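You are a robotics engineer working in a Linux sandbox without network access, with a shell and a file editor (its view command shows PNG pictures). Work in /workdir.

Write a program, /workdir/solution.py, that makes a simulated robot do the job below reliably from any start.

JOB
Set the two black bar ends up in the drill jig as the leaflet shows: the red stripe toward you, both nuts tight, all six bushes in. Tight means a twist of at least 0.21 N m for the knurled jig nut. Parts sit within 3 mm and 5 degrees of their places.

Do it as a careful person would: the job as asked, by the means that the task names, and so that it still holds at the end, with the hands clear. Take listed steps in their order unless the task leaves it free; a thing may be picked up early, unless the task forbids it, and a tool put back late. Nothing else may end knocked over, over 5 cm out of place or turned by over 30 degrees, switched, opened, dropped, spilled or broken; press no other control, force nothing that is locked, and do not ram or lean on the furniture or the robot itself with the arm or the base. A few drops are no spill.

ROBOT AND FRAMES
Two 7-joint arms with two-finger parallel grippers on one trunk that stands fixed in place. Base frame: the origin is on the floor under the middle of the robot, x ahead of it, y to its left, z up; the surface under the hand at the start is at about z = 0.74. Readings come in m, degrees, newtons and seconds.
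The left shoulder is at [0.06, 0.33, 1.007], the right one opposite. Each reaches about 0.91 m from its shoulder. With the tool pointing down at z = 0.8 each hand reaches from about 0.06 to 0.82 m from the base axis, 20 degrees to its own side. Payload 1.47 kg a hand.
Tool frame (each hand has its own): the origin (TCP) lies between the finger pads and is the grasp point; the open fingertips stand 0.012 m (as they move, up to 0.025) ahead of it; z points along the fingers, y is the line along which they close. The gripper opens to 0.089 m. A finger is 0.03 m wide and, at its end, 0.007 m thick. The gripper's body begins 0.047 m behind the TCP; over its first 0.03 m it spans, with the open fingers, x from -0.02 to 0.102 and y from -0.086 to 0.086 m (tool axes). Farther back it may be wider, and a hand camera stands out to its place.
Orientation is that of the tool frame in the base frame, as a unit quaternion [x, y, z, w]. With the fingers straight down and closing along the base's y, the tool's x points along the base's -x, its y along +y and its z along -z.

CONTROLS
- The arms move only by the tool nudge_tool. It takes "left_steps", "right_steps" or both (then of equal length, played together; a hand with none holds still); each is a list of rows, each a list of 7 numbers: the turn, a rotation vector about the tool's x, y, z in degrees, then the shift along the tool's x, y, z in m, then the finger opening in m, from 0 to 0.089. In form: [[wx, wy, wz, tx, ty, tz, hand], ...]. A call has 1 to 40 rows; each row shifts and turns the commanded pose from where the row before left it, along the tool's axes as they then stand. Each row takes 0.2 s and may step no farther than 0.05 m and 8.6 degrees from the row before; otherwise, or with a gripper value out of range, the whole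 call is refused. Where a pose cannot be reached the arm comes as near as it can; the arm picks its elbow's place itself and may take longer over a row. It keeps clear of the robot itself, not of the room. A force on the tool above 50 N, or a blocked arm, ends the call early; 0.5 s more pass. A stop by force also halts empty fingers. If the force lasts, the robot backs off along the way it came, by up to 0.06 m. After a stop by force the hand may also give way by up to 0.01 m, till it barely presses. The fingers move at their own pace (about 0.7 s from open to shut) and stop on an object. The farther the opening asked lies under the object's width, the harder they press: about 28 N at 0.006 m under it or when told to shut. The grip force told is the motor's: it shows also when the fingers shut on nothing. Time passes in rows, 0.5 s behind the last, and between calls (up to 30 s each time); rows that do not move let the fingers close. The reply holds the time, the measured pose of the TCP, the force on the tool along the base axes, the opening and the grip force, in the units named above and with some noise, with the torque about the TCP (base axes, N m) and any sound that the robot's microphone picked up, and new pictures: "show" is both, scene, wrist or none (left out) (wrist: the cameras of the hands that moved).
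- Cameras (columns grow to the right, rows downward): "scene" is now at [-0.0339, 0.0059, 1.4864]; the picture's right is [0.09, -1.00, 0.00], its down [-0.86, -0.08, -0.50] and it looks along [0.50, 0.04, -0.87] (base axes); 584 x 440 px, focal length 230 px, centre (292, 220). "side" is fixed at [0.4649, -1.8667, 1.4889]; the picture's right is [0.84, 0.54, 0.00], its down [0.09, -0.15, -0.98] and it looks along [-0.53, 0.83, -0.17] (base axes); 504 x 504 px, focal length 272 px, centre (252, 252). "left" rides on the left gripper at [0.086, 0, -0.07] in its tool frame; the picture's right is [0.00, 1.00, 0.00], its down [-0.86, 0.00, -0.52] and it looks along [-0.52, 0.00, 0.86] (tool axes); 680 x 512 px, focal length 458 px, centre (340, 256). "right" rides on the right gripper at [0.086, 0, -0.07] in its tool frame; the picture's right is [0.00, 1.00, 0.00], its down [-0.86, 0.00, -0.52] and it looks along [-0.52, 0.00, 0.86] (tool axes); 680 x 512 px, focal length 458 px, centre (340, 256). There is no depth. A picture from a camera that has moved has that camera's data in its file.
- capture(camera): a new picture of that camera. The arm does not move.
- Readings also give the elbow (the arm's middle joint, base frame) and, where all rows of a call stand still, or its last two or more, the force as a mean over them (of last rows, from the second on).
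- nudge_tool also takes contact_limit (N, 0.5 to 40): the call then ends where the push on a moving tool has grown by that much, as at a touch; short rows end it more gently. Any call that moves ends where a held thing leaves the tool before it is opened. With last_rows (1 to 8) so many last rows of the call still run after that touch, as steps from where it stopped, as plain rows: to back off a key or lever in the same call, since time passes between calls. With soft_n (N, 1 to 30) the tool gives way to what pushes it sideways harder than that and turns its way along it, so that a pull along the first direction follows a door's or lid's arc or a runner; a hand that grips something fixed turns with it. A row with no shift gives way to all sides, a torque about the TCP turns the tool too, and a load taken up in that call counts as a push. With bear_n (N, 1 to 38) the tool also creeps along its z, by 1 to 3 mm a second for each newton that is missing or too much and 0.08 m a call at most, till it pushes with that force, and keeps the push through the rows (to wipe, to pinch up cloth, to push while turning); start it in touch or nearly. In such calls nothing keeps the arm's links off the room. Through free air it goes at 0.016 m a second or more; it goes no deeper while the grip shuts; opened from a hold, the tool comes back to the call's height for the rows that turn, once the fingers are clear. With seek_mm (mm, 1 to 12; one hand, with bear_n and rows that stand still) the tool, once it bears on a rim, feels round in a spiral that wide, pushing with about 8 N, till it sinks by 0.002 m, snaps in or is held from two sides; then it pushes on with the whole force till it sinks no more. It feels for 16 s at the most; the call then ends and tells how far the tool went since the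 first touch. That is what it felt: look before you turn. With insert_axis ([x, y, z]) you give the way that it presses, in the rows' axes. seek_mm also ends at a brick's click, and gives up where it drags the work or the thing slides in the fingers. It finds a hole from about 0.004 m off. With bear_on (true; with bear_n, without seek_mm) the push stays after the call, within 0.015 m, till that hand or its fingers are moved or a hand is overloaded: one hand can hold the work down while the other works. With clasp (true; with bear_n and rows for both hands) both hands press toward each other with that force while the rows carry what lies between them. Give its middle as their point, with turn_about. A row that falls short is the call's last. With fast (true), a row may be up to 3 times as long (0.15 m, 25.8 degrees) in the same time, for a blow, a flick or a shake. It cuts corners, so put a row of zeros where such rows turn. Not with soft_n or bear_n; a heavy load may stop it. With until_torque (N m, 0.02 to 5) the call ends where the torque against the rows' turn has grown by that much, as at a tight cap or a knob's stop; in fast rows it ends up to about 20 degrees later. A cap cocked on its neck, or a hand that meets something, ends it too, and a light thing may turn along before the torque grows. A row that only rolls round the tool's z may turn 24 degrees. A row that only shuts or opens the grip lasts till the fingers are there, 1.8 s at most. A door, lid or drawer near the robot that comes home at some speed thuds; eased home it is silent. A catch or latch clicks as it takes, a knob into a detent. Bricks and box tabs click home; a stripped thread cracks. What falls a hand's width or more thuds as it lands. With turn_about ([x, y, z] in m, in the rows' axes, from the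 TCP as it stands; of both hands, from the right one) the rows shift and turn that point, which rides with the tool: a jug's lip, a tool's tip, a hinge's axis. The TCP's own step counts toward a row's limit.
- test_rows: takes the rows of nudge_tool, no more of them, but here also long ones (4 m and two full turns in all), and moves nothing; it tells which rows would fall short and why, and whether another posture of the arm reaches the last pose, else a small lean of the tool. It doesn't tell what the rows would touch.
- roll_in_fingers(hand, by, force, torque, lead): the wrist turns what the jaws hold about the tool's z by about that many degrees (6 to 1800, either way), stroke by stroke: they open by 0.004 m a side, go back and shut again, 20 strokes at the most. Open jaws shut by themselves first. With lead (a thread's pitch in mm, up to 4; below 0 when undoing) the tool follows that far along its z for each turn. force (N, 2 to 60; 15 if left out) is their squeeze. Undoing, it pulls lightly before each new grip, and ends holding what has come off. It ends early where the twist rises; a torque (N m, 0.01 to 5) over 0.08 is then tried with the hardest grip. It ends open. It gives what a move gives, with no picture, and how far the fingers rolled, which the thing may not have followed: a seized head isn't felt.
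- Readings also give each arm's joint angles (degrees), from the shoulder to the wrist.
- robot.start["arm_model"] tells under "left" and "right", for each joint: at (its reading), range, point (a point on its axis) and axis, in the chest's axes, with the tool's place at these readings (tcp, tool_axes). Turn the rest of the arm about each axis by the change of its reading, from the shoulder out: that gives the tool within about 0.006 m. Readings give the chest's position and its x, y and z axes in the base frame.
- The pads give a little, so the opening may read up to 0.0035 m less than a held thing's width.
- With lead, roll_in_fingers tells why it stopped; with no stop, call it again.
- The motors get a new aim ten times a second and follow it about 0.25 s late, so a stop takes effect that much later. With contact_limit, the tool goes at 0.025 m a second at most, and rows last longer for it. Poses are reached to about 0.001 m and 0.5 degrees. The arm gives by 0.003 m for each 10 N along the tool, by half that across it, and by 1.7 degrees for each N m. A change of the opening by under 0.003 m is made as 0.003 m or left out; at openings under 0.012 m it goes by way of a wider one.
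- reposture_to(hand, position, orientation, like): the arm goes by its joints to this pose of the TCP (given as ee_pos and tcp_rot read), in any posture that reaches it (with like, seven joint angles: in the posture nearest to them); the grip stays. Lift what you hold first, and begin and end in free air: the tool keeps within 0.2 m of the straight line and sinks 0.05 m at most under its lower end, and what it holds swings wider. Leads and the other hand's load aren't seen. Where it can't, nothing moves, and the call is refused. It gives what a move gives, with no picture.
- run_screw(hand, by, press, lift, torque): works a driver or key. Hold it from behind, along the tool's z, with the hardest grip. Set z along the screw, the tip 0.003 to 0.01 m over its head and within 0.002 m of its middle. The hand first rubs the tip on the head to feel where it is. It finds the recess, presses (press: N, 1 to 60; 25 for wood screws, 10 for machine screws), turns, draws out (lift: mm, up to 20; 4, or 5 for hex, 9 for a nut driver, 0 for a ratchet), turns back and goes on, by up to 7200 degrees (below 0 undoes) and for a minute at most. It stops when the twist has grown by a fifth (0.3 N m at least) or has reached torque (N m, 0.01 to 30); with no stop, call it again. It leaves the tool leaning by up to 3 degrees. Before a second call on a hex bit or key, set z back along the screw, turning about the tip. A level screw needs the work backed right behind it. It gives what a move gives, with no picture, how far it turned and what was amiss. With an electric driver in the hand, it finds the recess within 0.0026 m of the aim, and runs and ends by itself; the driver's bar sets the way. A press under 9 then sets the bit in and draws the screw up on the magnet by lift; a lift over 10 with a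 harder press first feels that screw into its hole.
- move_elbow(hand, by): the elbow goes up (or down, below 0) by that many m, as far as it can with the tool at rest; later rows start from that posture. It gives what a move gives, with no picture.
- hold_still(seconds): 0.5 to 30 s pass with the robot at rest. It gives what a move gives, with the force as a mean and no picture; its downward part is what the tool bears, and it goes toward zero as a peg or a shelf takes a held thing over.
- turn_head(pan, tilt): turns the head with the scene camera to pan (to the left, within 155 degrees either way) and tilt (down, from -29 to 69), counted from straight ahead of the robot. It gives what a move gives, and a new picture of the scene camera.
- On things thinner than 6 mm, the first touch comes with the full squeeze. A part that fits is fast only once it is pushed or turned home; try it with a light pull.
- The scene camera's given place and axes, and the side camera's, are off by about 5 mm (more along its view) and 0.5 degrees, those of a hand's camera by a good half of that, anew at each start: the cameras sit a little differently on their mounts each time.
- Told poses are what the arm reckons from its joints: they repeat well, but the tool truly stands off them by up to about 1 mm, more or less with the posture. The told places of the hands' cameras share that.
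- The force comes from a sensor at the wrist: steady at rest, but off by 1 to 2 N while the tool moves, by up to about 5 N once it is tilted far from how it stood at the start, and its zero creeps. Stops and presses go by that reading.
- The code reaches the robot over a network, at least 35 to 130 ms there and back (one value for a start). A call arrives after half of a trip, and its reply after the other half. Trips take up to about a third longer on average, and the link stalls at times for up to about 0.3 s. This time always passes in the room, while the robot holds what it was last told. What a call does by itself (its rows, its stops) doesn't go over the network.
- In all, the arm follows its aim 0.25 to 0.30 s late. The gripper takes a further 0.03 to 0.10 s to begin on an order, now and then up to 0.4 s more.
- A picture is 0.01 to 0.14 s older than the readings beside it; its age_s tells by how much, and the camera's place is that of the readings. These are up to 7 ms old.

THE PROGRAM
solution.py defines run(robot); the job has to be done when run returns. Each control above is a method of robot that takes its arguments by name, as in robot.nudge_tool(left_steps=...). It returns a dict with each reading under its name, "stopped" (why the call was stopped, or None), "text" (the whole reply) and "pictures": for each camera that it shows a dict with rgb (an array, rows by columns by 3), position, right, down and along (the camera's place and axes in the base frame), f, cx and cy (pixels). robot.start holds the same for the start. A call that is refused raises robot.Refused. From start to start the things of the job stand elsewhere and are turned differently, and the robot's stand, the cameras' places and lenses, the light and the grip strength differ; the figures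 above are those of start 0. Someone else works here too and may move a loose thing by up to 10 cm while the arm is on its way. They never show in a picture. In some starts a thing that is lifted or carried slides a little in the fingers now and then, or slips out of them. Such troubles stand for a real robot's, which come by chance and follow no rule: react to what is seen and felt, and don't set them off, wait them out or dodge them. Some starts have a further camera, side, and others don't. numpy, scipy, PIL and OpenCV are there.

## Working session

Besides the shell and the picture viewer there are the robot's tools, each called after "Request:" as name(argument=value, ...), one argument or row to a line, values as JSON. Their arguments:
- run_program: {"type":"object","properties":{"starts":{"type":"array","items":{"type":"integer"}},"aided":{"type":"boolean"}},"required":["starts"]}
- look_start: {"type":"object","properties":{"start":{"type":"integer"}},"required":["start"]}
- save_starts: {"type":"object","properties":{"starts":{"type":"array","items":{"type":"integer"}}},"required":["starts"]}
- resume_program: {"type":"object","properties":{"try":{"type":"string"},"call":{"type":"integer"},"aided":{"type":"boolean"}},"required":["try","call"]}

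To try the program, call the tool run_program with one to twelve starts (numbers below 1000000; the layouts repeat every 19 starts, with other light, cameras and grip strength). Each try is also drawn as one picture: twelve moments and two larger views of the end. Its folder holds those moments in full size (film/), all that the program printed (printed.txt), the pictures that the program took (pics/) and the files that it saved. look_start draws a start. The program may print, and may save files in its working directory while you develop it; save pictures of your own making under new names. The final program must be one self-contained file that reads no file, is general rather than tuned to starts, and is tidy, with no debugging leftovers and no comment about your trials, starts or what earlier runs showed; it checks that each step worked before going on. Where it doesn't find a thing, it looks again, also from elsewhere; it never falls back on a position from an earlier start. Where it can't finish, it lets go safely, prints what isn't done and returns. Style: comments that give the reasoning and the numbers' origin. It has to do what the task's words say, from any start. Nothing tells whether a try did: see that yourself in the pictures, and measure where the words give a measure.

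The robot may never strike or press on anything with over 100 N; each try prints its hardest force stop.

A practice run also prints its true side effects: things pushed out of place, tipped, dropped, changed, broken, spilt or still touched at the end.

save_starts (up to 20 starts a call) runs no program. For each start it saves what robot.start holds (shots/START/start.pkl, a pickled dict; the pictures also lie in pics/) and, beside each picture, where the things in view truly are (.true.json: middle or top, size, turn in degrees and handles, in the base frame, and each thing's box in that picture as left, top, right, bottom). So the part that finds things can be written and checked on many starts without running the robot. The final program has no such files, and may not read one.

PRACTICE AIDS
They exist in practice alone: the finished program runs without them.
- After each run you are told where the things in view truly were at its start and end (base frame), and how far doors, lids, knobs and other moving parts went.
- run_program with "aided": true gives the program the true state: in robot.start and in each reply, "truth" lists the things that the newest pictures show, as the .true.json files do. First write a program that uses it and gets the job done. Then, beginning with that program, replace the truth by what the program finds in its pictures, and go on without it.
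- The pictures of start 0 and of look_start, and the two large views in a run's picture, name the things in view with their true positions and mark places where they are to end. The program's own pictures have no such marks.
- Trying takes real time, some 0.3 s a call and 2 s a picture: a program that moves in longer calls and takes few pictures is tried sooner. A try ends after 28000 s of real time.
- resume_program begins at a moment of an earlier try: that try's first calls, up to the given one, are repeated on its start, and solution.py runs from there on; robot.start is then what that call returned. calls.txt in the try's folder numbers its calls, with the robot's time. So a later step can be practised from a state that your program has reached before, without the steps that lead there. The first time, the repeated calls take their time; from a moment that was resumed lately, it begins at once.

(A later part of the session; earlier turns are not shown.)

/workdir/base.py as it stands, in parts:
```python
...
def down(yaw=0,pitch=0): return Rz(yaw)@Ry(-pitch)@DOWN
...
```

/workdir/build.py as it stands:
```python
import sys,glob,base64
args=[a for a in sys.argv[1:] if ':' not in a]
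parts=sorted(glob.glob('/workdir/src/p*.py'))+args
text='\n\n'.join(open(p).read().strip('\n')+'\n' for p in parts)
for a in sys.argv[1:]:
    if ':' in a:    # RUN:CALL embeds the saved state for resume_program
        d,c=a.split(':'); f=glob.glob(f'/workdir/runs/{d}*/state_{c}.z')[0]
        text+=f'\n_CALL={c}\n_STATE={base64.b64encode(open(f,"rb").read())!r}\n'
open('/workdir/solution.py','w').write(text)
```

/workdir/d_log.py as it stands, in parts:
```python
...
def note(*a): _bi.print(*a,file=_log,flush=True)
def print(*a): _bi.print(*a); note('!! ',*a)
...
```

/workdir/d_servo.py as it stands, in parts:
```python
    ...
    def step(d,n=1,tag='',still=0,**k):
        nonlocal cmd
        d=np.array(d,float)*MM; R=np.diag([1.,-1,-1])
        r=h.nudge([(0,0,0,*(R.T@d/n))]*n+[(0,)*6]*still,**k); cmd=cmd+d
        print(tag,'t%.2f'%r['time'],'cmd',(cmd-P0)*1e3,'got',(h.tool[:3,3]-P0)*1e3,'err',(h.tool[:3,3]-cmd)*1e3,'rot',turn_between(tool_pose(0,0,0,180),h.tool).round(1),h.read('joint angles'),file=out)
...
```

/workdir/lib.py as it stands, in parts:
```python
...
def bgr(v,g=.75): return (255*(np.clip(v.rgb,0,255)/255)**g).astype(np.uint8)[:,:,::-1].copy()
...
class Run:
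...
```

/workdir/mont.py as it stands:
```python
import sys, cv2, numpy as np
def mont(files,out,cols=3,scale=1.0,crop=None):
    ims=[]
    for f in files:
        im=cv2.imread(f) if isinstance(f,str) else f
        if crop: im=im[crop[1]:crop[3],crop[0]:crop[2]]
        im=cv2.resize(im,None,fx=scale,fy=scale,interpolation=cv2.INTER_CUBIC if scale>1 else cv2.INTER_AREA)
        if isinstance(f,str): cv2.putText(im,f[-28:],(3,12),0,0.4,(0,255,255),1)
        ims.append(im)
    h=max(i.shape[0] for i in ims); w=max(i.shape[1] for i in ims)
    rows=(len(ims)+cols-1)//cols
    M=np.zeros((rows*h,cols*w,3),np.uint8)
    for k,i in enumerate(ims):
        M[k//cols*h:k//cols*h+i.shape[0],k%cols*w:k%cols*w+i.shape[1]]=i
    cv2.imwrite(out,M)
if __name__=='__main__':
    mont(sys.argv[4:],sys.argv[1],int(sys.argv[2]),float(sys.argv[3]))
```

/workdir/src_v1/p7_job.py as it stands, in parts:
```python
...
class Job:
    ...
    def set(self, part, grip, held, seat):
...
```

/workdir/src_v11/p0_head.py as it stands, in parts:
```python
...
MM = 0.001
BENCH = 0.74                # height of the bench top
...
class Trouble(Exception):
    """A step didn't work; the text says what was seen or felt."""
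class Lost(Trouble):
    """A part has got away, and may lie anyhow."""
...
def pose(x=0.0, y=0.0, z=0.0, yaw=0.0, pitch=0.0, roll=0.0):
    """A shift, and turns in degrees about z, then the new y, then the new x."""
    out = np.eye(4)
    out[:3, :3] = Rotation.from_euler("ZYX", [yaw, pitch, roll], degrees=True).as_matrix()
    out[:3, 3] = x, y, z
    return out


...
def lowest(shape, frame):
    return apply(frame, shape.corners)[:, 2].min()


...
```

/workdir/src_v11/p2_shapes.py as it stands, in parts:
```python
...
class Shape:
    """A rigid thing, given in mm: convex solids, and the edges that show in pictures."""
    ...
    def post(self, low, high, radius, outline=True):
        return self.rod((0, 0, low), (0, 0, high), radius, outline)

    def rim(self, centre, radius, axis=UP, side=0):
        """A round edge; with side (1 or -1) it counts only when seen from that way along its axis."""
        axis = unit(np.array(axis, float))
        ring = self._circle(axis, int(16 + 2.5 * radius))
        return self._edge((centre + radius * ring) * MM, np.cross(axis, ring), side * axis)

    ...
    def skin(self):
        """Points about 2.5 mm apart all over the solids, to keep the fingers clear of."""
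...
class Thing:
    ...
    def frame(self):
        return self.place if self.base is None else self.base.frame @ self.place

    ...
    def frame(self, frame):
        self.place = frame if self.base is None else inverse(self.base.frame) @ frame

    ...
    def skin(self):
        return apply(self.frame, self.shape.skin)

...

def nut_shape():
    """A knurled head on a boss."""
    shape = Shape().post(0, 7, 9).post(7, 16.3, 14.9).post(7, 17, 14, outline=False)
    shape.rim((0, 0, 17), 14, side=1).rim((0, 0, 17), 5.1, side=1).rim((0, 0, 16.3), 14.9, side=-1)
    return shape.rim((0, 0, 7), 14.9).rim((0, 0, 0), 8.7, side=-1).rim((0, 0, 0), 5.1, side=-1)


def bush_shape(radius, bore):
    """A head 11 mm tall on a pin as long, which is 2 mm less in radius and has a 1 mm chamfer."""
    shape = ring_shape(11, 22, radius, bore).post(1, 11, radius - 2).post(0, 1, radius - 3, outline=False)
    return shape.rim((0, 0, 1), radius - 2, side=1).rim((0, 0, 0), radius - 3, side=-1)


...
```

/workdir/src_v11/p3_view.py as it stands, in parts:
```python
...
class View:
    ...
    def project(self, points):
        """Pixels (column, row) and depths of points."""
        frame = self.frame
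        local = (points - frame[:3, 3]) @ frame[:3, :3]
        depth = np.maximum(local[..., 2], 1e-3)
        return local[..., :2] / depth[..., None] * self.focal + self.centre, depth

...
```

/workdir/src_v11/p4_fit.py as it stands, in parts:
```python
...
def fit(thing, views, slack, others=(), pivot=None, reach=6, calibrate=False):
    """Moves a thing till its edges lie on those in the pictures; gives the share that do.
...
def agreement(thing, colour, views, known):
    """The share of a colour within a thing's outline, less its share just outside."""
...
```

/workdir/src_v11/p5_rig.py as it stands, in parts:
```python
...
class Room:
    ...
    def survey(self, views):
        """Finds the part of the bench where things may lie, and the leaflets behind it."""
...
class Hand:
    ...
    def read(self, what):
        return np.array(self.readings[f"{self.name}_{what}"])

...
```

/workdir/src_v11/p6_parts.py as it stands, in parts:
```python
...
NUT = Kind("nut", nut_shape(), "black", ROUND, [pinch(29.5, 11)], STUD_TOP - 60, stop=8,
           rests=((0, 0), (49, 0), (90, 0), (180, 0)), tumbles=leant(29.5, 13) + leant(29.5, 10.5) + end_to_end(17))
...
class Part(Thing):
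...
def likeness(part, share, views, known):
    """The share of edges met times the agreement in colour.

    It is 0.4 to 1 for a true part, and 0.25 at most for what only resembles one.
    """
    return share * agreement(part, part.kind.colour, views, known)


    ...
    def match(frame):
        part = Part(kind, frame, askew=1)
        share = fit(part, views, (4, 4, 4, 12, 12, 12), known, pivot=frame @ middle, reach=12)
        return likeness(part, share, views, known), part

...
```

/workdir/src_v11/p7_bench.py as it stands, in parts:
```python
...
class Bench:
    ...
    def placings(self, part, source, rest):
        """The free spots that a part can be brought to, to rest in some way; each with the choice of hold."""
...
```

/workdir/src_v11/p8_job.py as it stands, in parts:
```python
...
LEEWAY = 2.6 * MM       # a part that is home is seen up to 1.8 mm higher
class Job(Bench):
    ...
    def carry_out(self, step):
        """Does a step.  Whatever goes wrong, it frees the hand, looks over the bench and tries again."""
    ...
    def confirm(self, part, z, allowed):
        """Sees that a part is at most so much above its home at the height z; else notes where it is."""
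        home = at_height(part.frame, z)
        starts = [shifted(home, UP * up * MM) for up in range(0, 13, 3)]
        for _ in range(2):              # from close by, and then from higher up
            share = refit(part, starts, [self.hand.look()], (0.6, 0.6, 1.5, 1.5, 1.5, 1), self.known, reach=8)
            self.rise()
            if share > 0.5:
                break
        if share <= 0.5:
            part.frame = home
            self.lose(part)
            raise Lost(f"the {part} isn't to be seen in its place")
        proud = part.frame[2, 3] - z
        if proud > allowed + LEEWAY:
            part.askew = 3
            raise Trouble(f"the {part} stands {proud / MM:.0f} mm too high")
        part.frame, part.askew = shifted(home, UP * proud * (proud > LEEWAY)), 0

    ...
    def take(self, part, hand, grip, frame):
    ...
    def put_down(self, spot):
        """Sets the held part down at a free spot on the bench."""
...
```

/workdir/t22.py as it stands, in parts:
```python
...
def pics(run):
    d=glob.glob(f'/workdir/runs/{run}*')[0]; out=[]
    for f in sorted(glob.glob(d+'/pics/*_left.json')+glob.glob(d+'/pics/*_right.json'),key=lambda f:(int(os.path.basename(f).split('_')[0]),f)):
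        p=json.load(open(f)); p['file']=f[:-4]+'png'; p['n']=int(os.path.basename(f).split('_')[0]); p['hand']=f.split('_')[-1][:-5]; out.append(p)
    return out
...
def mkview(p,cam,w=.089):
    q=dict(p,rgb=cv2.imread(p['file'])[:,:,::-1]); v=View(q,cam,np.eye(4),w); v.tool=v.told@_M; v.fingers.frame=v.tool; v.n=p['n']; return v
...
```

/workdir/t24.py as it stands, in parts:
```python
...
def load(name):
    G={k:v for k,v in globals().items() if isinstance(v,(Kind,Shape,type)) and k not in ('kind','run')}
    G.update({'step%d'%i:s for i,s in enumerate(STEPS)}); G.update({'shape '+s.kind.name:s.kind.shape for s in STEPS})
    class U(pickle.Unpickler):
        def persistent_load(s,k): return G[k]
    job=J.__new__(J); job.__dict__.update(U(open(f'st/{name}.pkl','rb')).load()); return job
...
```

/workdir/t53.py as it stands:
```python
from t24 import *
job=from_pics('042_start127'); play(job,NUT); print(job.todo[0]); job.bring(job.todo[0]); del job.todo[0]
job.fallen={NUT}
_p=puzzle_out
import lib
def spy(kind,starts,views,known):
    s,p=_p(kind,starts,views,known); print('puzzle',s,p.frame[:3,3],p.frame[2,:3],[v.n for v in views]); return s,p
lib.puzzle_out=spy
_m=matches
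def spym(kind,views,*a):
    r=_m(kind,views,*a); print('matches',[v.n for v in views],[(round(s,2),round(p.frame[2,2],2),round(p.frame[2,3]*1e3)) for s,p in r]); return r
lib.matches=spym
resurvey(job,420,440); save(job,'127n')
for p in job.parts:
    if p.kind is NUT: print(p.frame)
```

```bash
cd /workdir && export OPENBLAS_NUM_THREADS=1 && python3 - <<'E'
p='src/p2_shapes.py'; s=open(p).read()
a=s.index('def nut_shape'); b=s.index('def bush_shape')
s=s[:a]+'''def nut_shape():
    """A knurled head on a boss.  The head is alike from both ends: only the boss tells which way up it is."""
    shape = Shape().post(0, 5.5, 9).post(7, 16.3, 14.9).post(5.5, 17, 14, outline=False)
    for z, radius in ((17, 5.1), (17, 14), (7, 14.9)):
        shape.rim((0, 0, z), radius, side=1)
    for z, radius in ((0, 4.8), (0, 8.7), (5.5, 8.9), (5.5, 14), (14.8, 14.8)):
        shape.rim((0, 0, z), radius, side=-1)
    return shape


'''+s[b:]
open(p,'w').write(s)
E
cat > t54.py <<'E'
from t24 import *
job=load('127n'); P={p['n']:p for p in pics('042_start127')}
mk=lambda n,w=.089:mkview(P[n],job.left.camera,w)
known=[k for k in job.known if not(isinstance(k,Part) and k.kind is NUT and k.base is None)]
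for V in ([mk(n) for n in (432,434,436,440)],[mk(432),mk(434)],[mk(436),mk(440)],[mk(444,.0365)],[mk(444,.0365),mk(446,.0365)]):
  r=[]
  for F in (pose(.5136,-.152,.7348),pose(.5136,-.152,.757,pitch=180)):
    p=Part(NUT,F); s=fit(p,V,(2,2,2,0,0,0),known); r.append((round(s,2),p.frame[2,3].round(4)))
  print([v.n for v in V],r)
E
python3 t54.py; ls -d runs/*/pics | while read d; do n=$(ls $d | wc -l); [ $n -gt 20 ] && echo -n "$d " ; done | sed 's#runs/##g; s#/pics##g'
```

```text
[432, 434, 436, 440] [(np.float64(0.65), np.float64(0.7347)), (np.float64(0.77), np.float64(0.7571))]
[432, 434] [(np.float64(0.68), np.float64(0.7346)), (np.float64(0.77), np.float64(0.7571))]
[436, 440] [(np.float64(0.67), np.float64(0.7346)), (np.float64(0.82), np.float64(0.7569))]
[444] [(np.float64(0.65), np.float64(0.734)), (np.float64(0.86), np.float64(0.7567))]
[444, 446] [(np.float64(0.58), np.float64(0.7347)), (np.float64(0.66), np.float64(0.7575))]
025_start70 025_start71 025_start72 025_start73 025_start74 025_start75 025_start76 025_start77 025_start78 025_start79 025_start80 025_start81 026_start82 026_start83 026_start84 026_start85 026_start86 026_start87 026_start88 026_start89 026_start90 026_start91 026_start92 026_start93 027_start87 029_start87 030_start87 031_start62 031_start70 031_start76 031_start78 031_start81 031_start87 032_start70 032_start76 032_start78 032_start81 032_start87 033_start70 033_start76 033_start78 033_start87 034_start70 034_start76 034_start78 034_start81 035_start70 035_start78 036_start100 036_start101 036_start102 036_start103 036_start104 036_start105 036_start94 036_start95 036_start96 036_start97 036_start98 036_start99 037_start106 037_start107 037_start108 037_start109 037_start110 037_start111 037_start112 037_start113 037_start114 037_start115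 037_start116 037_start117 038_start110 038_start118 038_start119 038_start120 038_start121 038_start122 038_start123 038_start124 038_start125 038_start126 038_start127 038_start128 042_start119 042_start127 042_start129 042_start130 042_start131 042_start132 042_start133 042_start134 042_start135 042_start136 042_start137 042_start138 
```

```bash
cd /workdir && export OPENBLAS_NUM_THREADS=1 && grep -h "puzzled" runs/*/log.txt | grep -E "\-(1\.|0\.9[0-9]?) *\]" | head -30; echo; grep "puzzled saddle" runs/*/log.txt | cut -c6- | head -40; python3 - <<'E'
import glob,re,numpy as np,collections
D=collections.defaultdict(list)
for f in glob.glob('/workdir/runs/0[23]*/log.txt'):
    cur=None
    for l in open(f):
        if l.startswith('== carry_out'): cur=re.sub('left |right ','',l[13:].strip())
        m=re.match(r'   seen (\S+) \[(.*)\]',l)
        if m and float(m[1])>.5: D[cur].append(float(m[2].split()[2]))
for k,v in D.items(): print(k,len(v),np.percentile(v,[0,5,50,95,100]).round(1))
E
```

```text
   puzzled spigot 0.09 [396.  95. 763.] [ 0.32 -0.22 -0.92]
   puzzled saddle 0.77 [610. -31. 755.] [ 0. -0. -1.]
   puzzled small bush 0.33 [240.  26. 772.] [ 0.01 -0.   -1.  ]
   puzzled small bush 0.19 [419. 145. 786.] [ 0.38 -0.   -0.92]
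   puzzled large bush 0.72 [356. 123. 750.] [ 0.  0. -1.]
   puzzled bar end 0.52 [ 547. -250.  760.] [ 0.17 -0.03 -0.98]
   puzzled bar end 0.64 [582. 292. 760.] [ 0.17  0.05 -0.98]

017_start20/log.txt:   puzzled saddle 0.89 [612. 128. 753.] [ 0. -0.  1.]
017_start20/log.txt:   puzzled saddle 0.82 [ 332. -108.  753.] [-0.   -0.01  1.  ]
017_start23/log.txt:   puzzled saddle 0.91 [567.   8. 753.] [ 0. -0.  1.]
017_start23/log.txt:   puzzled saddle 0.79 [551. 153. 755.] [-1.    0.01 -0.  ]
017_start23/log.txt:   puzzled saddle 0.77 [610. -31. 755.] [ 0. -0. -1.]
017_start29/log.txt:   puzzled saddle 0.76 [617. 151. 756.] [-1.  0.  0.]
017_start30/log.txt:   puzzled saddle 0.71 [550. 246. 762.] [0. 1. 0.]
017_start30/log.txt:   puzzled saddle 0.76 [680.  88. 753.] [0. 0. 1.]
017_start30/log.txt:   puzzled saddle 0.83 [680.  88. 753.] [-0.    0.01  1.  ]
017_start30/log.txt:   puzzled saddle 0.66 [465. 228. 762.] [0. 1. 0.]
018_start47/log.txt:   puzzled saddle 0.93 [542. 284. 753.] [ 0. -0.  1.]
018_start47/log.txt:   puzzled saddle 0.88 [615. 105. 753.] [0. 0. 1.]
024_start49/log.txt:   puzzled saddle 0.88 [679.  88. 753.] [0. 0. 1.]
024_start49/log.txt:   puzzled saddle 0.72 [572. -64. 755.] [-1.    0.01  0.  ]
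024_start58/log.txt:   puzzled saddle 0.83 [575.  45. 753.] [0.01 0.   1.  ]
024_start58/log.txt:   puzzled saddle 0.81 [ 331. -108.  753.] [ 0. -0.  1.]
024_start58/log.txt:   puzzled saddle 0.7 [409. -17. 756.] [-1.   -0.01 -0.  ]
033_start87/log.txt:   puzzled saddle 0.84 [533. 212. 753.] [ 0. -0.  1.]
033_start87/log.txt:   puzzled saddle 0.81 [680.  89. 754.] [ 0. -0.  1.]
put in the spigot 65 [0.2 0.3 0.7 1.4 2. ]
put in the saddle 60 [-0.6 -0.5 -0.2  0.2  0.3]
put in the bar end 59 [-1.4 -0.2  0.5  1.   1.3]
put in the sleeve 18 [-0.1 -0.   0.7  1.1  1.2]
put in the bridge plate 9 [-0.2 -0.1  0.2  0.5  0.5]
put in the washer 18 [0.3 0.4 0.9 1.3 1.3]
put in the nut 18 [6.9 6.9 7.3 7.7 7.8]
tighten the nut 27 [-0.9 -0.6  0.2  0.5  0.5]
put in the small bush 18 [-0.8 -0.7 -0.   0.3  0.5]
put in the middle bush 17 [-1.  -0.9 -0.4  0.   0.1]
put in the large bush 16 [-0.8 -0.6 -0.1  0.3  0.5]
```

```bash
cd /workdir && export OPENBLAS_NUM_THREADS=1 && python3 - <<'E'
def sub(p,a,b):
    s=open(p).read(); assert s.count(a)==1,(p,a); open(p,'w').write(s.replace(a,b))
sub('src/p6_parts.py','''    It is 0.4 to 1 for a true part, and 0.25 at most for what only resembles one.
    """
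    return share * agreement(part, part.kind.colour, views, known)
''','''    It is 0.4 to 1 for a true part, and 0.25 at most for what only resembles one.  A pose that is
    sunk into the bench counts less: an upright nut 5.5 mm down looks much like one that is upside down.
    """
    sunk = max(BENCH - 2.5 * MM - lowest(part.shape, part.frame), 0)
    return share * agreement(part, part.kind.colour, views, known) * max(1 - sunk / (20 * MM), 0.85)
''')
sub('src/p8_job.py','''        if proud > allowed + LEEWAY:
            part.askew = 3
            raise Trouble(f"the {part} stands {proud / MM:.0f} mm too high")
''','''        if not -4 * MM < proud < allowed + LEEWAY:      # a nut that is upside down seems 5.5 mm too low
            part.askew = 3
            raise Trouble(f"the {part} is {proud / MM:+.0f} mm off its height")
''')
sub('src/p8_job.py','''"""Sees that a part is at most so much above its home at the height z; else notes where it is."""''','''"""Sees that a part is at its home at the height z, or at most so much above; else notes where it is."""''')
E
cat > e_nut.py <<'E'
# dev test: turns each nut upside down before its step
_bring=Job.bring; _flipped=set(); _work=Job.work
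def bring(self,step):
    if step.kind is NUT and id(step) not in _flipped:
        _flipped.add(id(step))
        part=max((p for p in self.parts if p.kind is NUT),key=lambda p:p.frame[1,3])
        for rest in ((90,0),(180,0)):
            for spot,choice in islice(self.placings(part,part.frame,rest),30):
                if rest[0]==180 or any(True for _ in islice(self.placings(part,spot,(180,0)),1)):
                    note('== FLIP',rest,(spot[:3,3]*1e3).round()); self.take(part,*choice); self.put_down(spot); break
        raise Lost('test: flipped')
    return _bring(self,step)
Job.bring=bring
def work(self):
    self.survey(0)
    while self.todo[0].kind is not NUT: self.todo.append(self.todo.pop(0))
    for _ in range(2):
        self.carry_out(self.todo[0]); del self.todo[0]
Job.work=work
E
python3 t53.py | cut -c1-260; python3 build.py d_log.py e_nut.py
```

```text
put in the left nut
matches [420, 423, 425, 427, 429] [(np.float64(0.78), np.float64(-1.0), 757), (np.float64(0.61), np.float64(1.0), 737), (np.float64(0.34), np.float64(0.0), 755), (np.float64(0.34), np.float64(0.66), 745), (np.float64(0.19), np.float64(0.0), 810), (np.float64(0
matches [432, 434, 436, 440] [(np.float64(0.69), np.float64(-1.0), 757), (np.float64(0.5), np.float64(1.0), 735), (np.float64(0.23), np.float64(0.66), 748), (np.float64(0.18), np.float64(0.0), 755)]
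puzzle 0.7169377211284936 [ 0.5137 -0.1521  0.7572] [ 0.0158 -0.     -0.9999] [432, 434, 436, 440]
[[-1.      0.      0.      0.5137]
 [ 0.      1.      0.     -0.152 ]
 [-0.      0.     -1.      0.7571]
 [ 0.      0.      0.      1.    ]]
```

Request:
run_program(
  starts=[127,129,131,133,135,122],
)

```text
start 127: the program ran to its end; ended at 916 s after 357 calls; force stops 0; side effects: none; picture: runs/043_start127/film.png
truly, at the start (base frame, m): jig bridge plate middle [0.396, -0.01, 0.746], turned -82.0 degrees; jig spigot middle [0.31, 0.219, 0.77], turned -95.0 degrees; jig saddle middle [0.454, 0.206, 0.754], turned 171.0 degrees; black bar end middle [0.465, 0.327, 0.763], turned -121.0 degrees; jig sleeve middle [0.552, 0.262, 0.757], turned -85.0 degrees; thick washer middle [0.315, 0.274, 0.772], turned -95.0 degrees; jig spigot middle [0.287, -0.08, 0.77], turned -95.0 degrees; jig saddle middle [0.613, -0.083, 0.754], turned 131.0 degrees; black bar end middle [0.459, -0.204, 0.763], turned 14.0 degrees; jig sleeve middle [0.628, -0.198, 0.757], turned 108.0 degrees; thick washer middle [0.282, -0.135, 0.772], turned -95.0 degrees; knurled jig nut middle [0.623, 0.074, 0.748], turned -29.0 degrees; knurled jig nut middle [0.503, -0.107, 0.748], turned 42.0 degrees; jig parts block middle [0.298, 0.07, 0.757], turned -95.0 degrees; wooden spindle middle [0.39, -0.29, 0.776], turned -90.0 degrees; stripped bar end middle [0.536, -0.284, 0.761], turned -180.0 degrees
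truly, at the end (base frame, m): jig bridge plate middle [0.396, -0.01, 0.746], turned -82.0 degrees; jig spigot middle [0.31, 0.219, 0.77], turned -95.0 degrees; jig saddle middle [0.454, 0.206, 0.754], turned 171.0 degrees; black bar end middle [0.465, 0.327, 0.763], turned -121.0 degrees; jig sleeve middle [0.552, 0.262, 0.757], turned -85.0 degrees; thick washer middle [0.315, 0.274, 0.772], turned -95.0 degrees; large drill bush middle [0.3, 0.09, 0.762], turned -95.0 degrees; middle drill bush middle [0.303, 0.129, 0.762], turned -95.0 degrees; small drill bush middle [0.306, 0.169, 0.762], turned -95.0 degrees; jig spigot middle [0.287, -0.08, 0.77], turned -95.0 degrees; jig saddle middle [0.613, -0.083, 0.754], turned 131.0 degrees; black bar end middle [0.459, -0.204, 0.763], turned 14.0 degrees; jig sleeve middle [0.628, -0.198, 0.757], turned 108.0 degrees; thick washer middle [0.282, -0.135, 0.772], turned -95.0 degrees; large drill bush middle [0.297, 0.05, 0.762], turned -95.0 degrees; middle drill bush middle [0.294, 0.01, 0.762], turned -95.0 degrees
Trying to put in the left nut: test: flipped.
Trying to put in the left nut: the nut has left the fingers.
Trying to put in the right nut: test: flipped.

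start 129: the program ran to its end; ended at 676 s after 271 calls; force stops 0; side effects: none; picture: runs/043_start129/film.png
truly, at the start (base frame, m): jig bridge plate middle [0.447, 0.073, 0.746], turned -91.0 degrees; jig spigot middle [0.349, 0.244, 0.77], turned -92.0 degrees; jig saddle middle [0.53, 0.268, 0.754], turned 102.0 degrees; black bar end middle [0.552, 0.347, 0.763], turned -170.0 degrees; jig sleeve middle [0.687, 0.128, 0.757], turned -57.0 degrees; thick washer middle [0.35, 0.299, 0.772], turned -92.0 degrees; large drill bush middle [0.346, 0.114, 0.762], turned -92.0 degrees; middle drill bush middle [0.347, 0.154, 0.762], turned -92.0 degrees; small drill bush middle [0.348, 0.194, 0.762], turned -92.0 degrees; jig spigot middle [0.341, -0.055, 0.77], turned -92.0 degrees; jig saddle middle [0.379, -0.221, 0.754], turned -2.0 degrees; black bar end middle [0.476, -0.151, 0.763], turned 7.0 degrees; jig sleeve middle [0.443, -0.095, 0.757], turned 27.0 degrees; large drill bush middle [0.344, 0.074, 0.762], turned -92.0 degrees; middle drill bush middle [0.343, 0.034, 0.762], turned -92.0 degrees; small drill bush middle [0.342, -0.006, 0.762], turned -92.0 degrees
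truly, at the end (base frame, m): jig bridge plate middle [0.447, 0.073, 0.746], turned -91.0 degrees; jig saddle middle [0.53, 0.268, 0.754], turned 102.0 degrees; black bar end middle [0.552, 0.347, 0.763], turned -170.0 degrees; jig sleeve middle [0.687, 0.128, 0.757], turned -57.0 degrees; jig spigot middle [0.341, -0.055, 0.77], turned -92.0 degrees; jig saddle middle [0.379, -0.221, 0.754], turned -2.0 degrees; black bar end middle [0.476, -0.151, 0.763], turned 7.0 degrees; jig sleeve middle [0.443, -0.095, 0.757], turned 27.0 degrees; knurled jig nut middle [0.572, -0.022, 0.828], turned 180.0 degrees; masking plug middle [0.365, -0.461, 0.758], turned -90.0 degrees; masking plug middle [0.365, -0.507, 0.758], turned -90.0 degrees; masking cap middle [0.365, -0.38, 0.748], turned -90.0 degrees; wooden spindle middle [0.44, -0.355, 0.776], turned -90.0 degrees; masking cap middle [0.365, -0.314, 0.748], turned -90.0 degrees; plug block middle [0.365, -0.53, 0.748], turned -90.0 degrees; wooden spindle middle [0.44, -0.29, 0.776], turned -90.0 degrees
Trying to put in the left nut: test: flipped.
Trying to put in the right nut: the fingers met something beside the nut.

start 131: the program ran to its end; ended at 627 s after 244 calls; force stops 0; side effects: none; picture: runs/043_start131/film.png
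truly, at the start (base frame, m): jig bridge plate middle [0.364, 0.149, 0.746], turned -90.0 degrees; jig saddle middle [0.386, 0.383, 0.754], turned -159.0 degrees; black bar end middle [0.561, 0.344, 0.763], turned -15.0 degrees; jig sleeve middle [0.364, -0.088, 0.757], turned 162.0 degrees; jig spigot middle [0.286, -0.069, 0.77], turned -92.0 degrees; jig saddle middle [0.534, -0.007, 0.754], turned -1.0 degrees; black bar end middle [0.485, -0.072, 0.763], turned -10.0 degrees; jig sleeve middle [0.516, 0.253, 0.757], turned 87.0 degrees; knurled jig nut middle [0.52, 0.472, 0.748], turned -25.0 degrees; knurled jig nut middle [0.63, 0.144, 0.748], turned 150.0 degrees; wooden spindle middle [0.39, -0.24, 0.776], turned -90.0 degrees; jig parts block middle [0.292, 0.081, 0.757], turned -92.0 degrees; wooden spindle middle [0.39, -0.305, 0.776], turned -90.0 degrees; masking cap middle [0.315, -0.264, 0.748], turned -90.0 degrees; stripped bar end middle [0.536, -0.234, 0.761], turned -180.0 degrees; masking cap middle [0.315, -0.33, 0.748], turned -90.0 degrees
truly, at the end (base frame, m): jig bridge plate middle [0.364, 0.149, 0.746], turned -90.0 degrees; jig spigot middle [0.297, 0.231, 0.77], turned -92.0 degrees; jig saddle middle [0.386, 0.383, 0.754], turned -159.0 degrees; black bar end middle [0.561, 0.344, 0.763], turned -15.0 degrees; thick washer middle [0.299, 0.286, 0.772], turned -92.0 degrees; large drill bush middle [0.293, 0.101, 0.762], turned -92.0 degrees; middle drill bush middle [0.294, 0.141, 0.762], turned -92.0 degrees; small drill bush middle [0.296, 0.181, 0.762], turned -92.0 degrees; jig spigot middle [0.286, -0.069, 0.77], turned -92.0 degrees; jig saddle middle [0.534, -0.007, 0.754], turned -1.0 degrees; black bar end middle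 [0.485, -0.072, 0.763], turned -10.0 degrees; thick washer middle [0.284, -0.124, 0.772], turned -92.0 degrees; large drill bush middle [0.291, 0.061, 0.762], turned -92.0 degrees; middle drill bush middle [0.29, 0.021, 0.762], turned -92.0 degrees; small drill bush middle [0.288, -0.019, 0.762], turned -92.0 degrees; knurled jig nut middle [0.522, 0.028, 0.828], turned -14.0 degrees
Trying to put in the left nut: test: flipped.
Trying to put in the right nut: the nut has left the fingers.

start 133: the program ran to its end; ended at 624 s after 241 calls; force stops 0; side effects: none; picture: runs/043_start133/film.png
truly, at the start (base frame, m): jig bridge plate middle [0.351, 0.14, 0.746], turned -101.0 degrees; jig spigot middle [0.245, 0.175, 0.77], turned -87.0 degrees; jig saddle middle [0.569, 0.058, 0.754], turned 132.0 degrees; black bar end middle [0.473, 0.349, 0.763], turned 163.0 degrees; jig sleeve middle [0.52, 0.27, 0.757], turned -100.0 degrees; thick washer middle [0.242, 0.23, 0.772], turned -87.0 degrees; large drill bush middle [0.251, 0.045, 0.762], turned -87.0 degrees; middle drill bush middle [0.249, 0.085, 0.762], turned -87.0 degrees; jig spigot middle [0.26, -0.125, 0.77], turned -87.0 degrees; jig saddle middle [0.509, -0.048, 0.754], turned -167.0 degrees; black bar end middle [0.425, -0.118, 0.763], turned -3.0 degrees; jig sleeve middle [0.295, 0.277, 0.757], turned 162.0 degrees; thick washer middle [0.263, -0.18, 0.772], turned -87.0 degrees; large drill bush middle [0.254, 0.005, 0.762], turned -87.0 degrees; middle drill bush middle [0.256, -0.035, 0.762], turned -87.0 degrees; knurled jig nut middle [0.334, 0.417, 0.748], turned -76.0 degrees
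truly, at the end (base frame, m): jig bridge plate middle [0.351, 0.14, 0.746], turned -101.0 degrees; jig spigot middle [0.245, 0.175, 0.77], turned -87.0 degrees; jig saddle middle [0.569, 0.058, 0.754], turned 132.0 degrees; black bar end middle [0.473, 0.349, 0.763], turned 163.0 degrees; jig sleeve middle [0.52, 0.27, 0.757], turned -100.0 degrees; thick washer middle [0.242, 0.23, 0.772], turned -87.0 degrees; large drill bush middle [0.251, 0.045, 0.762], turned -87.0 degrees; middle drill bush middle [0.249, 0.085, 0.762], turned -87.0 degrees; jig spigot middle [0.26, -0.125, 0.77], turned -87.0 degrees; jig saddle middle [0.509, -0.048, 0.754], turned -167.0 degrees; black bar end middle [0.425, -0.118, 0.763], turned -3.0 degrees; jig sleeve middle [0.295, 0.277, 0.757], turned 162.0 degrees; thick washer middle [0.263, -0.18, 0.772], turned -87.0 degrees; large drill bush middle [0.254, 0.005, 0.762], turned -87.0 degrees; middle drill bush middle [0.256, -0.035, 0.762], turned -87.0 degrees; small drill bush middle [0.258, -0.075, 0.762], turned -87.0 degrees
Trying to put in the left nut: test: flipped.
Trying to put in the right nut: the nut isn't where it was.

start 135: the program ran to its end; ended at 845 s after 315 calls; force stops 0; side effects: none; picture: runs/043_start135/film.png
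truly, at the start (base frame, m): jig bridge plate middle [0.431, 0.17, 0.746], turned -103.0 degrees; jig spigot middle [0.337, 0.363, 0.77], turned -89.0 degrees; jig saddle middle [0.441, 0.343, 0.754], turned 170.0 degrees; black bar end middle [0.607, 0.403, 0.763], turned 65.0 degrees; jig sleeve middle [0.684, 0.138, 0.757], turned -60.0 degrees; thick washer middle [0.336, 0.418, 0.772], turned -89.0 degrees; jig spigot middle [0.34, 0.063, 0.77], turned -89.0 degrees; jig saddle middle [0.607, 0.012, 0.754], turned -18.0 degrees; black bar end middle [0.541, -0.068, 0.763], turned 0.0 degrees; jig sleeve middle [0.382, -0.085, 0.757], turned -49.0 degrees; thick washer middle [0.34, 0.008, 0.772], turned -89.0 degrees; middle drill bush middle [0.339, 0.153, 0.762], turned -89.0 degrees; small drill bush middle [0.339, 0.113, 0.762], turned -89.0 degrees; knurled jig nut middle [0.415, 0.413, 0.748], turned 170.0 degrees; knurled jig nut middle [0.442, 0.027, 0.748], turned -51.0 degrees; wooden spindle middle [0.44, -0.19, 0.776], turned -90.0 degrees
truly, at the end (base frame, m): jig bridge plate middle [0.431, 0.17, 0.746], turned -103.0 degrees; jig saddle middle [0.441, 0.343, 0.754], turned 170.0 degrees; black bar end middle [0.607, 0.403, 0.763], turned 65.0 degrees; jig sleeve middle [0.684, 0.138, 0.757], turned -60.0 degrees; jig spigot middle [0.34, 0.063, 0.77], turned -89.0 degrees; jig saddle middle [0.607, 0.012, 0.754], turned -18.0 degrees; black bar end middle [0.541, -0.068, 0.763], turned 0.0 degrees; jig sleeve middle [0.382, -0.085, 0.757], turned -49.0 degrees; thick washer middle [0.34, 0.008, 0.772], turned -89.0 degrees; middle drill bush middle [0.339, 0.153, 0.762], turned -89.0 degrees; small drill bush middle [0.339, 0.113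, 0.762], turned -89.0 degrees; knurled jig nut middle [0.572, 0.078, 0.828], turned -45.0 degrees; masking plug middle [0.365, -0.407, 0.758], turned -90.0 degrees; masking plug middle [0.365, -0.361, 0.758], turned -90.0 degrees; plug block middle [0.365, -0.43, 0.748], turned -90.0 degrees; masking cap middle [0.365, -0.28, 0.748], turned -90.0 degrees
Trying to put in the left nut: test: flipped.
Trying to put in the right nut: test: flipped.

start 122: the program ran to its end; ended at 806 s after 284 calls; force stops 0; side effects: none; picture: runs/043_start122/film.png
truly, at the start (base frame, m): jig bridge plate middle [0.43, 0.196, 0.746], turned -97.0 degrees; jig spigot middle [0.355, 0.292, 0.77], turned -91.0 degrees; jig saddle middle [0.461, 0.367, 0.754], turned -132.0 degrees; black bar end middle [0.508, 0.486, 0.763], turned -143.0 degrees; jig sleeve middle [0.549, 0.389, 0.757], turned -42.0 degrees; thick washer middle [0.356, 0.347, 0.772], turned -91.0 degrees; large drill bush middle [0.352, 0.162, 0.762], turned -91.0 degrees; middle drill bush middle [0.353, 0.202, 0.762], turned -91.0 degrees; small drill bush middle [0.354, 0.242, 0.762], turned -91.0 degrees; jig spigot middle [0.349, -0.008, 0.77], turned -91.0 degrees; jig saddle middle [0.655, 0.006, 0.754], turned -140.0 degrees; black bar end middle [0.54, -0.094, 0.763], turned -15.0 degrees; jig sleeve middle [0.415, -0.025, 0.757], turned -100.0 degrees; large drill bush middle [0.352, 0.122, 0.762], turned -91.0 degrees; middle drill bush middle [0.351, 0.082, 0.762], turned -91.0 degrees; small drill bush middle [0.35, 0.042, 0.762], turned -91.0 degrees
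truly, at the end (base frame, m): jig bridge plate middle [0.43, 0.196, 0.746], turned -97.0 degrees; jig spigot middle [0.355, 0.292, 0.77], turned -91.0 degrees; jig saddle middle [0.461, 0.367, 0.754], turned -132.0 degrees; black bar end middle [0.508, 0.486, 0.763], turned -143.0 degrees; large drill bush middle [0.352, 0.162, 0.762], turned -91.0 degrees; middle drill bush middle [0.353, 0.202, 0.762], turned -91.0 degrees; small drill bush middle [0.354, 0.242, 0.762], turned -91.0 degrees; jig spigot middle [0.349, -0.008, 0.77], turned -91.0 degrees; jig saddle middle [0.655, 0.006, 0.754], turned -140.0 degrees; black bar end middle [0.54, -0.094, 0.763], turned -15.0 degrees; jig sleeve middle [0.415, -0.025, 0.757], turned -100.0 degrees; thick washer middle [0.348, -0.063, 0.772], turned -91.0 degrees; large drill bush middle [0.352, 0.122, 0.762], turned -91.0 degrees; middle drill bush middle [0.351, 0.082, 0.762], turned -91.0 degrees; small drill bush middle [0.35, 0.042, 0.762], turned -91.0 degrees; knurled jig nut middle [0.572, 0.078, 0.828], turned 30.0 degrees
Trying to put in the left nut: the nut isn't where it was.
Trying to put in the left nut: the nut isn't where it was.
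Trying to put in the right nut: the nut isn't where it was.
Trying to put in the right nut: the nut has left the fingers.
```

```bash
cd /workdir; for d in runs/043_*; do echo "#### $d"; grep -E "^!!|FLIP|puzzled|== (move_aside|reach_for|insert)|seen|TIGHT" $d/log.txt | cut -c1-90 | sed 's/== reach_for nut/R/; s/== move_aside nut.*/MA/' | tr '\n' ';' | tr -s ' '; echo; done
```

```text
#### runs/043_start122
 TIGHT ball 5 -17 call 2;== FLIP (90, 0) [600. 320. 755.];R[572.8 287.6 739.9]; TIGHT ball 11 16 call 35; TIGHT ball 11 16 call 36; TIGHT ball 11 16 call 37; TIGHT ball 11 15 call 38; TIGHT ball 11 16 call 39;== FLIP (180, 0) [640. 380. 757.];R[600. 320. 754.9]; TIGHT ball 11 15 call 40;!! Trying to put in the left nut: the nut isn't where it was.;R[590.5 299.2 741.3];!! Trying to put in the left nut: the nut isn't where it was.; puzzled nut 0.78 [566. -17. 750.] [ 0. -0. 1.]; puzzled nut 0.78 [591. 300. 753.] [ 0.74 -0. 0.67];MA;R[595.9 305.5 746.9];R[620. 340. 740.];== insert; seen 0.84 [ 0.4 0.04 7.15 0.17 0.29 -0. ];== FLIP (90, 0) [560. 0. 755.];R[566.3 -17.5 741.3];== FLIP (180, 0) [640. 380. 757.];R[560. 0. 754.9];!! Trying to put in the right nut: the nut isn't where it was.; puzzled nut 0.81 [572. 7. 750.] [0. 0. 1.];R[571.7 7.3 741. ];!! Trying to put in the right nut: the nut has left the fingers.; puzzled nut 0.67 [626. 53. 756.] [ 1. -0. -0.];MA;R[619.1 59. 755.7];MA;R[560. 0. 747.];R[560. -20. 740.];== insert; seen 0.83 [ 0.55 0.1 7.37 -0.07 0.35 -0. ];
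#### runs/043_start127
 TIGHT ball 4 21 call 2;== FLIP (90, 0) [640. 160. 755.];R[623.2 74.8 740.7];== FLIP (180, 0) [640. 160. 757.];R[640. 160. 754.9];!! Trying to put in the left nut: test: flipped.; puzzled nut 0.74 [ 503. -107. 750.] [0.01 0. 1. ]; puzzled nut 0.74 [640. 159. 748.] [ 0.01 -0. -1. ];MA;R[640.4 159. 757. ];!! Trying to put in the left nut: the nut has left the fingers.; puzzled nut 0.73 [636. 150. 748.] [ 0.01 -0. -1. ]; puzzled nut 0.77 [ 503. -107. 750.] [ 0. -0. 1.];MA;R[636.1 150. 757.1];MA;R[620. 180. 754.9];MA;R[640. 160. 747.];R[640. 160. 740.];== insert; seen 0.86 [ 0.32 0.27 7.11 -0.15 -0.36 -0. ];== FLIP (90, 0) [ 500. -100. 755.];R[ 503. -106.9 740.7];== FLIP (180, 0) [640. 160. 757.];R[ 500. -100. 754.9];!! Trying to put in the right nut: test: flipped.; puzzled nut 0.71 [640. 160. 748.] [ 0.01 -0. -1. ];MA;R[640.2 160.1 757.2];MA;R[ 500. -100. 754.9];R[640. 160. 740.];== insert; seen 0.7 [0.51 0.11 6.76 0.1 0.21 0. ];
#### runs/043_start129
 TIGHT ball 4 4 call 2;== FLIP (90, 0) [620. 220. 755.];R[669.8 0.7 740.2];== FLIP (180, 0) [680. -60. 757.];R[620. 220. 754.9];!! Trying to put in the left nut: test: flipped.; puzzled nut 0.7 [ 630. -202. 750.] [ 0. -0. 1.]; puzzled nut 0.74 [682. -61. 748.] [ 0.01 -0. -1. ];MA;R[682.4 -61.5 757.5];MA;R[620. 220. 754.9];R[660. 220. 740.];== insert; seen 0.77 [ 0.59 0.04 7.19 0.04 0.45 -0. ];== FLIP (90, 0) [620. 220. 755.];R[ 629.5 -201.9 741.2];== FLIP (180, 0) [680. -60. 757.];R[620. 220. 754.9];!! Trying to put in the right nut: the fingers met something beside the nut.; puzzled nut 0.58 [611. 226. 756.] [1. 0. 0.];MA;R[615.1 218.5 756. ];R[ 640. -100. 740.];== insert; seen 0.73 [ 0.77 -0.09 7.01 -0.03 0.28 -0. ];
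#### runs/043_start131
== FLIP (90, 0) [460. 280. 755.];R[521.4 472.4 739.4];== FLIP (180, 0) [ 640. -100. 757.];R[460. 280. 754.9];!! Trying to put in the left nut: test: flipped.; puzzled nut 0.82 [630. 144. 750.] [0. 0. 1.]; puzzled nut 0.78 [ 639. -101. 748.] [ 0.01 -0. -1. ];R[629.6 144. 740.8];== insert; seen 0.8 [ 0.49 0.04 7.1 -0.02 0.13 0. ];== FLIP (90, 0) [620. -20. 755.];R[ 639.3 -101.5 757. ];== FLIP (180, 0) [620. -40. 757.];R[620. -20. 754.9];!! Trying to put in the right nut: the nut has left the fingers.; puzzled nut 0.77 [617. -38. 748.] [ 0.02 -0. -1. ];MA;R[616.9 -38.2 757.1];MA;R[620. -20. 754.9];R[620. -40. 740.];== insert; seen 0.86 [ 0.65 -0.03 7.41 -0.26 -0.46 0. ];
#### runs/043_start133
== FLIP (90, 0) [340. -20. 755.];R[334.3 419.5 740.1];== FLIP (180, 0) [580. 220. 757.];R[340. -20. 754.9];!! Trying to put in the left nut: test: flipped.; puzzled nut 0.74 [580. 221. 748.] [ 0.02 0. -1. ]; puzzled nut 0.79 [ 337. -191. 750.] [ 0. -0. 1.];MA;R[580.3 220.7 757.3];MA;R[580. 220. 754.9];MA;R[440. 280. 747.];R[440. 280. 740.];== insert; seen 0.81 [ 0.44 0.14 7.55 -0.07 0.18 0. ];== FLIP (90, 0) [420. 280. 755.];R[ 336.7 -191. 741.1];== FLIP (180, 0) [580. 220. 757.];R[420. 280. 754.9];!! Trying to put in the right nut: the nut isn't where it was.; puzzled nut 0.81 [410. 270. 750.] [ 0.01 -0. 1. ];R[410.2 269.5 740.9];== insert; seen 0.86 [ 0.6 -0.33 7.48 0.14 0.21 0. ];
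#### runs/043_start135
 TIGHT ball 5 -22 call 2;== FLIP (90, 0) [660. 300. 755.];R[415.1 413.3 740. ];== FLIP (180, 0) [680. 260. 757.];R[660. 300. 754.9];!! Trying to put in the left nut: test: flipped.; puzzled nut 0.74 [441. 27. 750.] [0.01 0. 1. ]; puzzled nut 0.71 [681. 259. 748.] [ 0.02 0. -1. ];MA;R[680.6 258.4 757.2];MA;R[660. 300. 754.9];MA;R[660. 300. 747.];R[660. 320. 740.];== insert; seen 0.76 [ 0.66 0.07 6.85 -0.03 0.48 -0. ];== FLIP (90, 0) [660. 300. 755.];R[441.3 27.4 741.1];== FLIP (180, 0) [680. 260. 757.];R[660. 300. 754.9];!! Trying to put in the right nut: test: flipped.; puzzled nut 0.72 [682. 260. 748.] [ 0.01 -0. -1. ];MA;R[682.1 259.9 757.1];MA;R[660. 300. 754.9];MA;R[660. 300. 747.];R[660. 320. 740.];== insert; seen 0.82 [ 0.58 -0.16 7.1 -0.12 -0.29 -0. ];
```

```bash
cd /workdir && export OPENBLAS_NUM_THREADS=1 && cat > t56.py <<'E'
from lib import *
ims=[]
for d in sorted(glob.glob('runs/043_*')):
    R=Run(d); last={}; groups={}
    for i,f in enumerate(R.fits):
        if f['who']=='confirm': last[f['views'][0]]=i
        if f['name']=='nut' and f['who']=='match': groups.setdefault(tuple(f['views']),[]).append((f['share'],i))
    for i in last.values():
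        t,V,O=R.fit(i); u,v=V[0].project(t.skin.mean(0))[0].astype(int); im=cv2.resize(bgr(V[0],.5)[max(v-75,0):v+75,u-75:u+75],(260,260)); cv2.putText(im,d[-3:],(3,20),0,.7,(0,255,255),2); ims.append(im)
    for vs,l in groups.items():
        t,V,O=R.fit(max(l)[1])
        if abs(t.frame[2,2])<.9: continue
        r=[]
        for F in (t.frame,t.frame@pose(z=.0225,pitch=180)):
            p=Part(NUT,F); r.append((round(F[2,2]),round(float(likeness(p,fit(p,V,(2,2,2,1,1,0),O),V,O)),2)))
        print(d[-3:],r,end=' | ')
mont(ims,'v/a.png',6)
E
python3 t56.py
```

```text
122 [(1, 0.78), (-1, 0.44)] | 122 [(1, 0.81), (-1, 0.45)] | 127 [(1, 0.74), (-1, 0.4)] | 127 [(-1, 0.74), (1, 0.51)] | 127 [(-1, 0.73), (1, 0.5)] | 127 [(1, 0.76), (-1, 0.4)] | 127 [(-1, 0.71), (1, 0.5)] | 129 [(1, 0.69), (-1, 0.4)] | 129 [(-1, 0.74), (1, 0.52)] | 131 [(1, 0.81), (-1, 0.44)] | 131 [(-1, 0.78), (1, 0.53)] | 131 [(-1, 0.77), (1, 0.54)] | 133 [(-1, 0.74), (1, 0.55)] | 133 [(1, 0.78), (-1, 0.42)] | 133 [(1, 0.82), (-1, 0.4)] | 135 [(1, 0.74), (-1, 0.41)] | 135 [(-1, 0.71), (1, 0.46)] | 135 [(-1, 0.71), (1, 0.51)] | Traceback (most recent call last):
  File "/workdir/t56.py", line 17, in <module>
    mont(ims,'v/a.png',6)
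    ~~~~^^^^^^^^^^^^^^^^^
  File "/workdir/mont.py", line 10, in mont
    h=max(i.shape[0] for i in ims); w=max(i.shape[1] for i in ims)
ValueError: max() iterable argument is empty
```

View /workdir/v/a.png

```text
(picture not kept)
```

```bash
cd /workdir && export OPENBLAS_NUM_THREADS=1 && sed -i "s/if f\['who'\]=='confirm'/if tuple(f['slack'])==(0.6,0.6,1.5,1.5,1.5,1)/; s/for vs,l in groups.items()/for vs,l in ()/" t56.py && python3 t56.py
```

```text
(no output)
```

View /workdir/v/a.png

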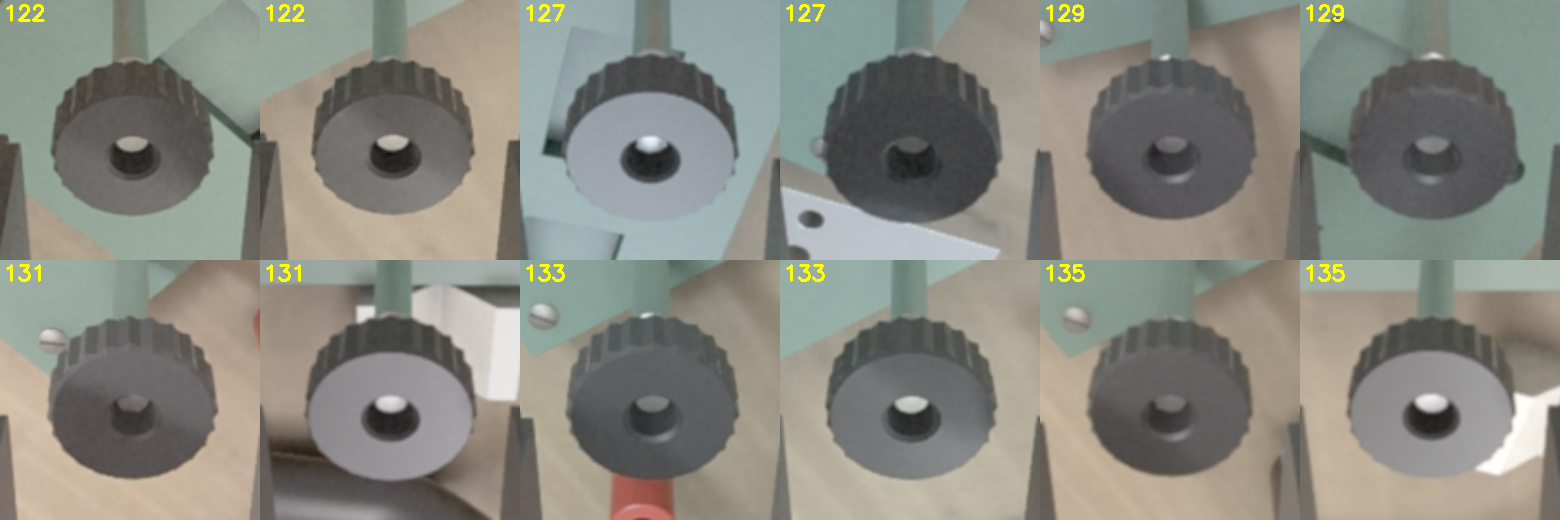

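```bash
cd /workdir && python3 build.py && cp solution.py final_v12.py && cp -r src src_v12 && diff final_v11.py solution.py; python3 -c "import solution"; awk 'length>120' solution.py | wc -l
```

```text
428,431c428,434
<     """A knurled head on a boss."""
<     shape = Shape().post(0, 7, 9).post(7, 16.3, 14.9).post(7, 17, 14, outline=False)
<     shape.rim((0, 0, 17), 14, side=1).rim((0, 0, 17), 5.1, side=1).rim((0, 0, 16.3), 14.9, side=-1)
<     return shape.rim((0, 0, 7), 14.9).rim((0, 0, 0), 8.7, side=-1).rim((0, 0, 0), 5.1, side=-1)
---
>     """A knurled head on a boss.  The head is alike from both ends: only the boss tells which way up it is."""
>     shape = Shape().post(0, 5.5, 9).post(7, 16.3, 14.9).post(5.5, 17, 14, outline=False)
>     for z, radius in ((17, 5.1), (17, 14), (7, 14.9)):
>         shape.rim((0, 0, z), radius, side=1)
>     for z, radius in ((0, 4.8), (0, 8.7), (5.5, 8.9), (5.5, 14), (14.8, 14.8)):
>         shape.rim((0, 0, z), radius, side=-1)
>     return shape
1237c1240,1241
<     It is 0.4 to 1 for a true part, and 0.25 at most for what only resembles one.
---
>     It is 0.4 to 1 for a true part, and 0.25 at most for what only resembles one.  A pose that is
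>     sunk into the bench counts less: an upright nut 5.5 mm down looks much like one that is upside down.
1239c1243,1244
<     return share * agreement(part, part.kind.colour, views, known)
---
>     sunk = max(BENCH - 2.5 * MM - lowest(part.shape, part.frame), 0)
>     return share * agreement(part, part.kind.colour, views, known) * max(1 - sunk / (20 * MM), 0.85)
1682c1687
<         """Sees that a part is at most so much above its home at the height z; else notes where it is."""
---
>         """Sees that a part is at its home at the height z, or at most so much above; else notes where it is."""
1695c1700
<         if proud > allowed + LEEWAY:
---
>         if not -4 * MM < proud < allowed + LEEWAY:      # a nut that is upside down seems 5.5 mm too low
1697c1702
<             raise Trouble(f"the {part} stands {proud / MM:.0f} mm too high")
---
>             raise Trouble(f"the {part} is {proud / MM:+.0f} mm off its height")
0
```

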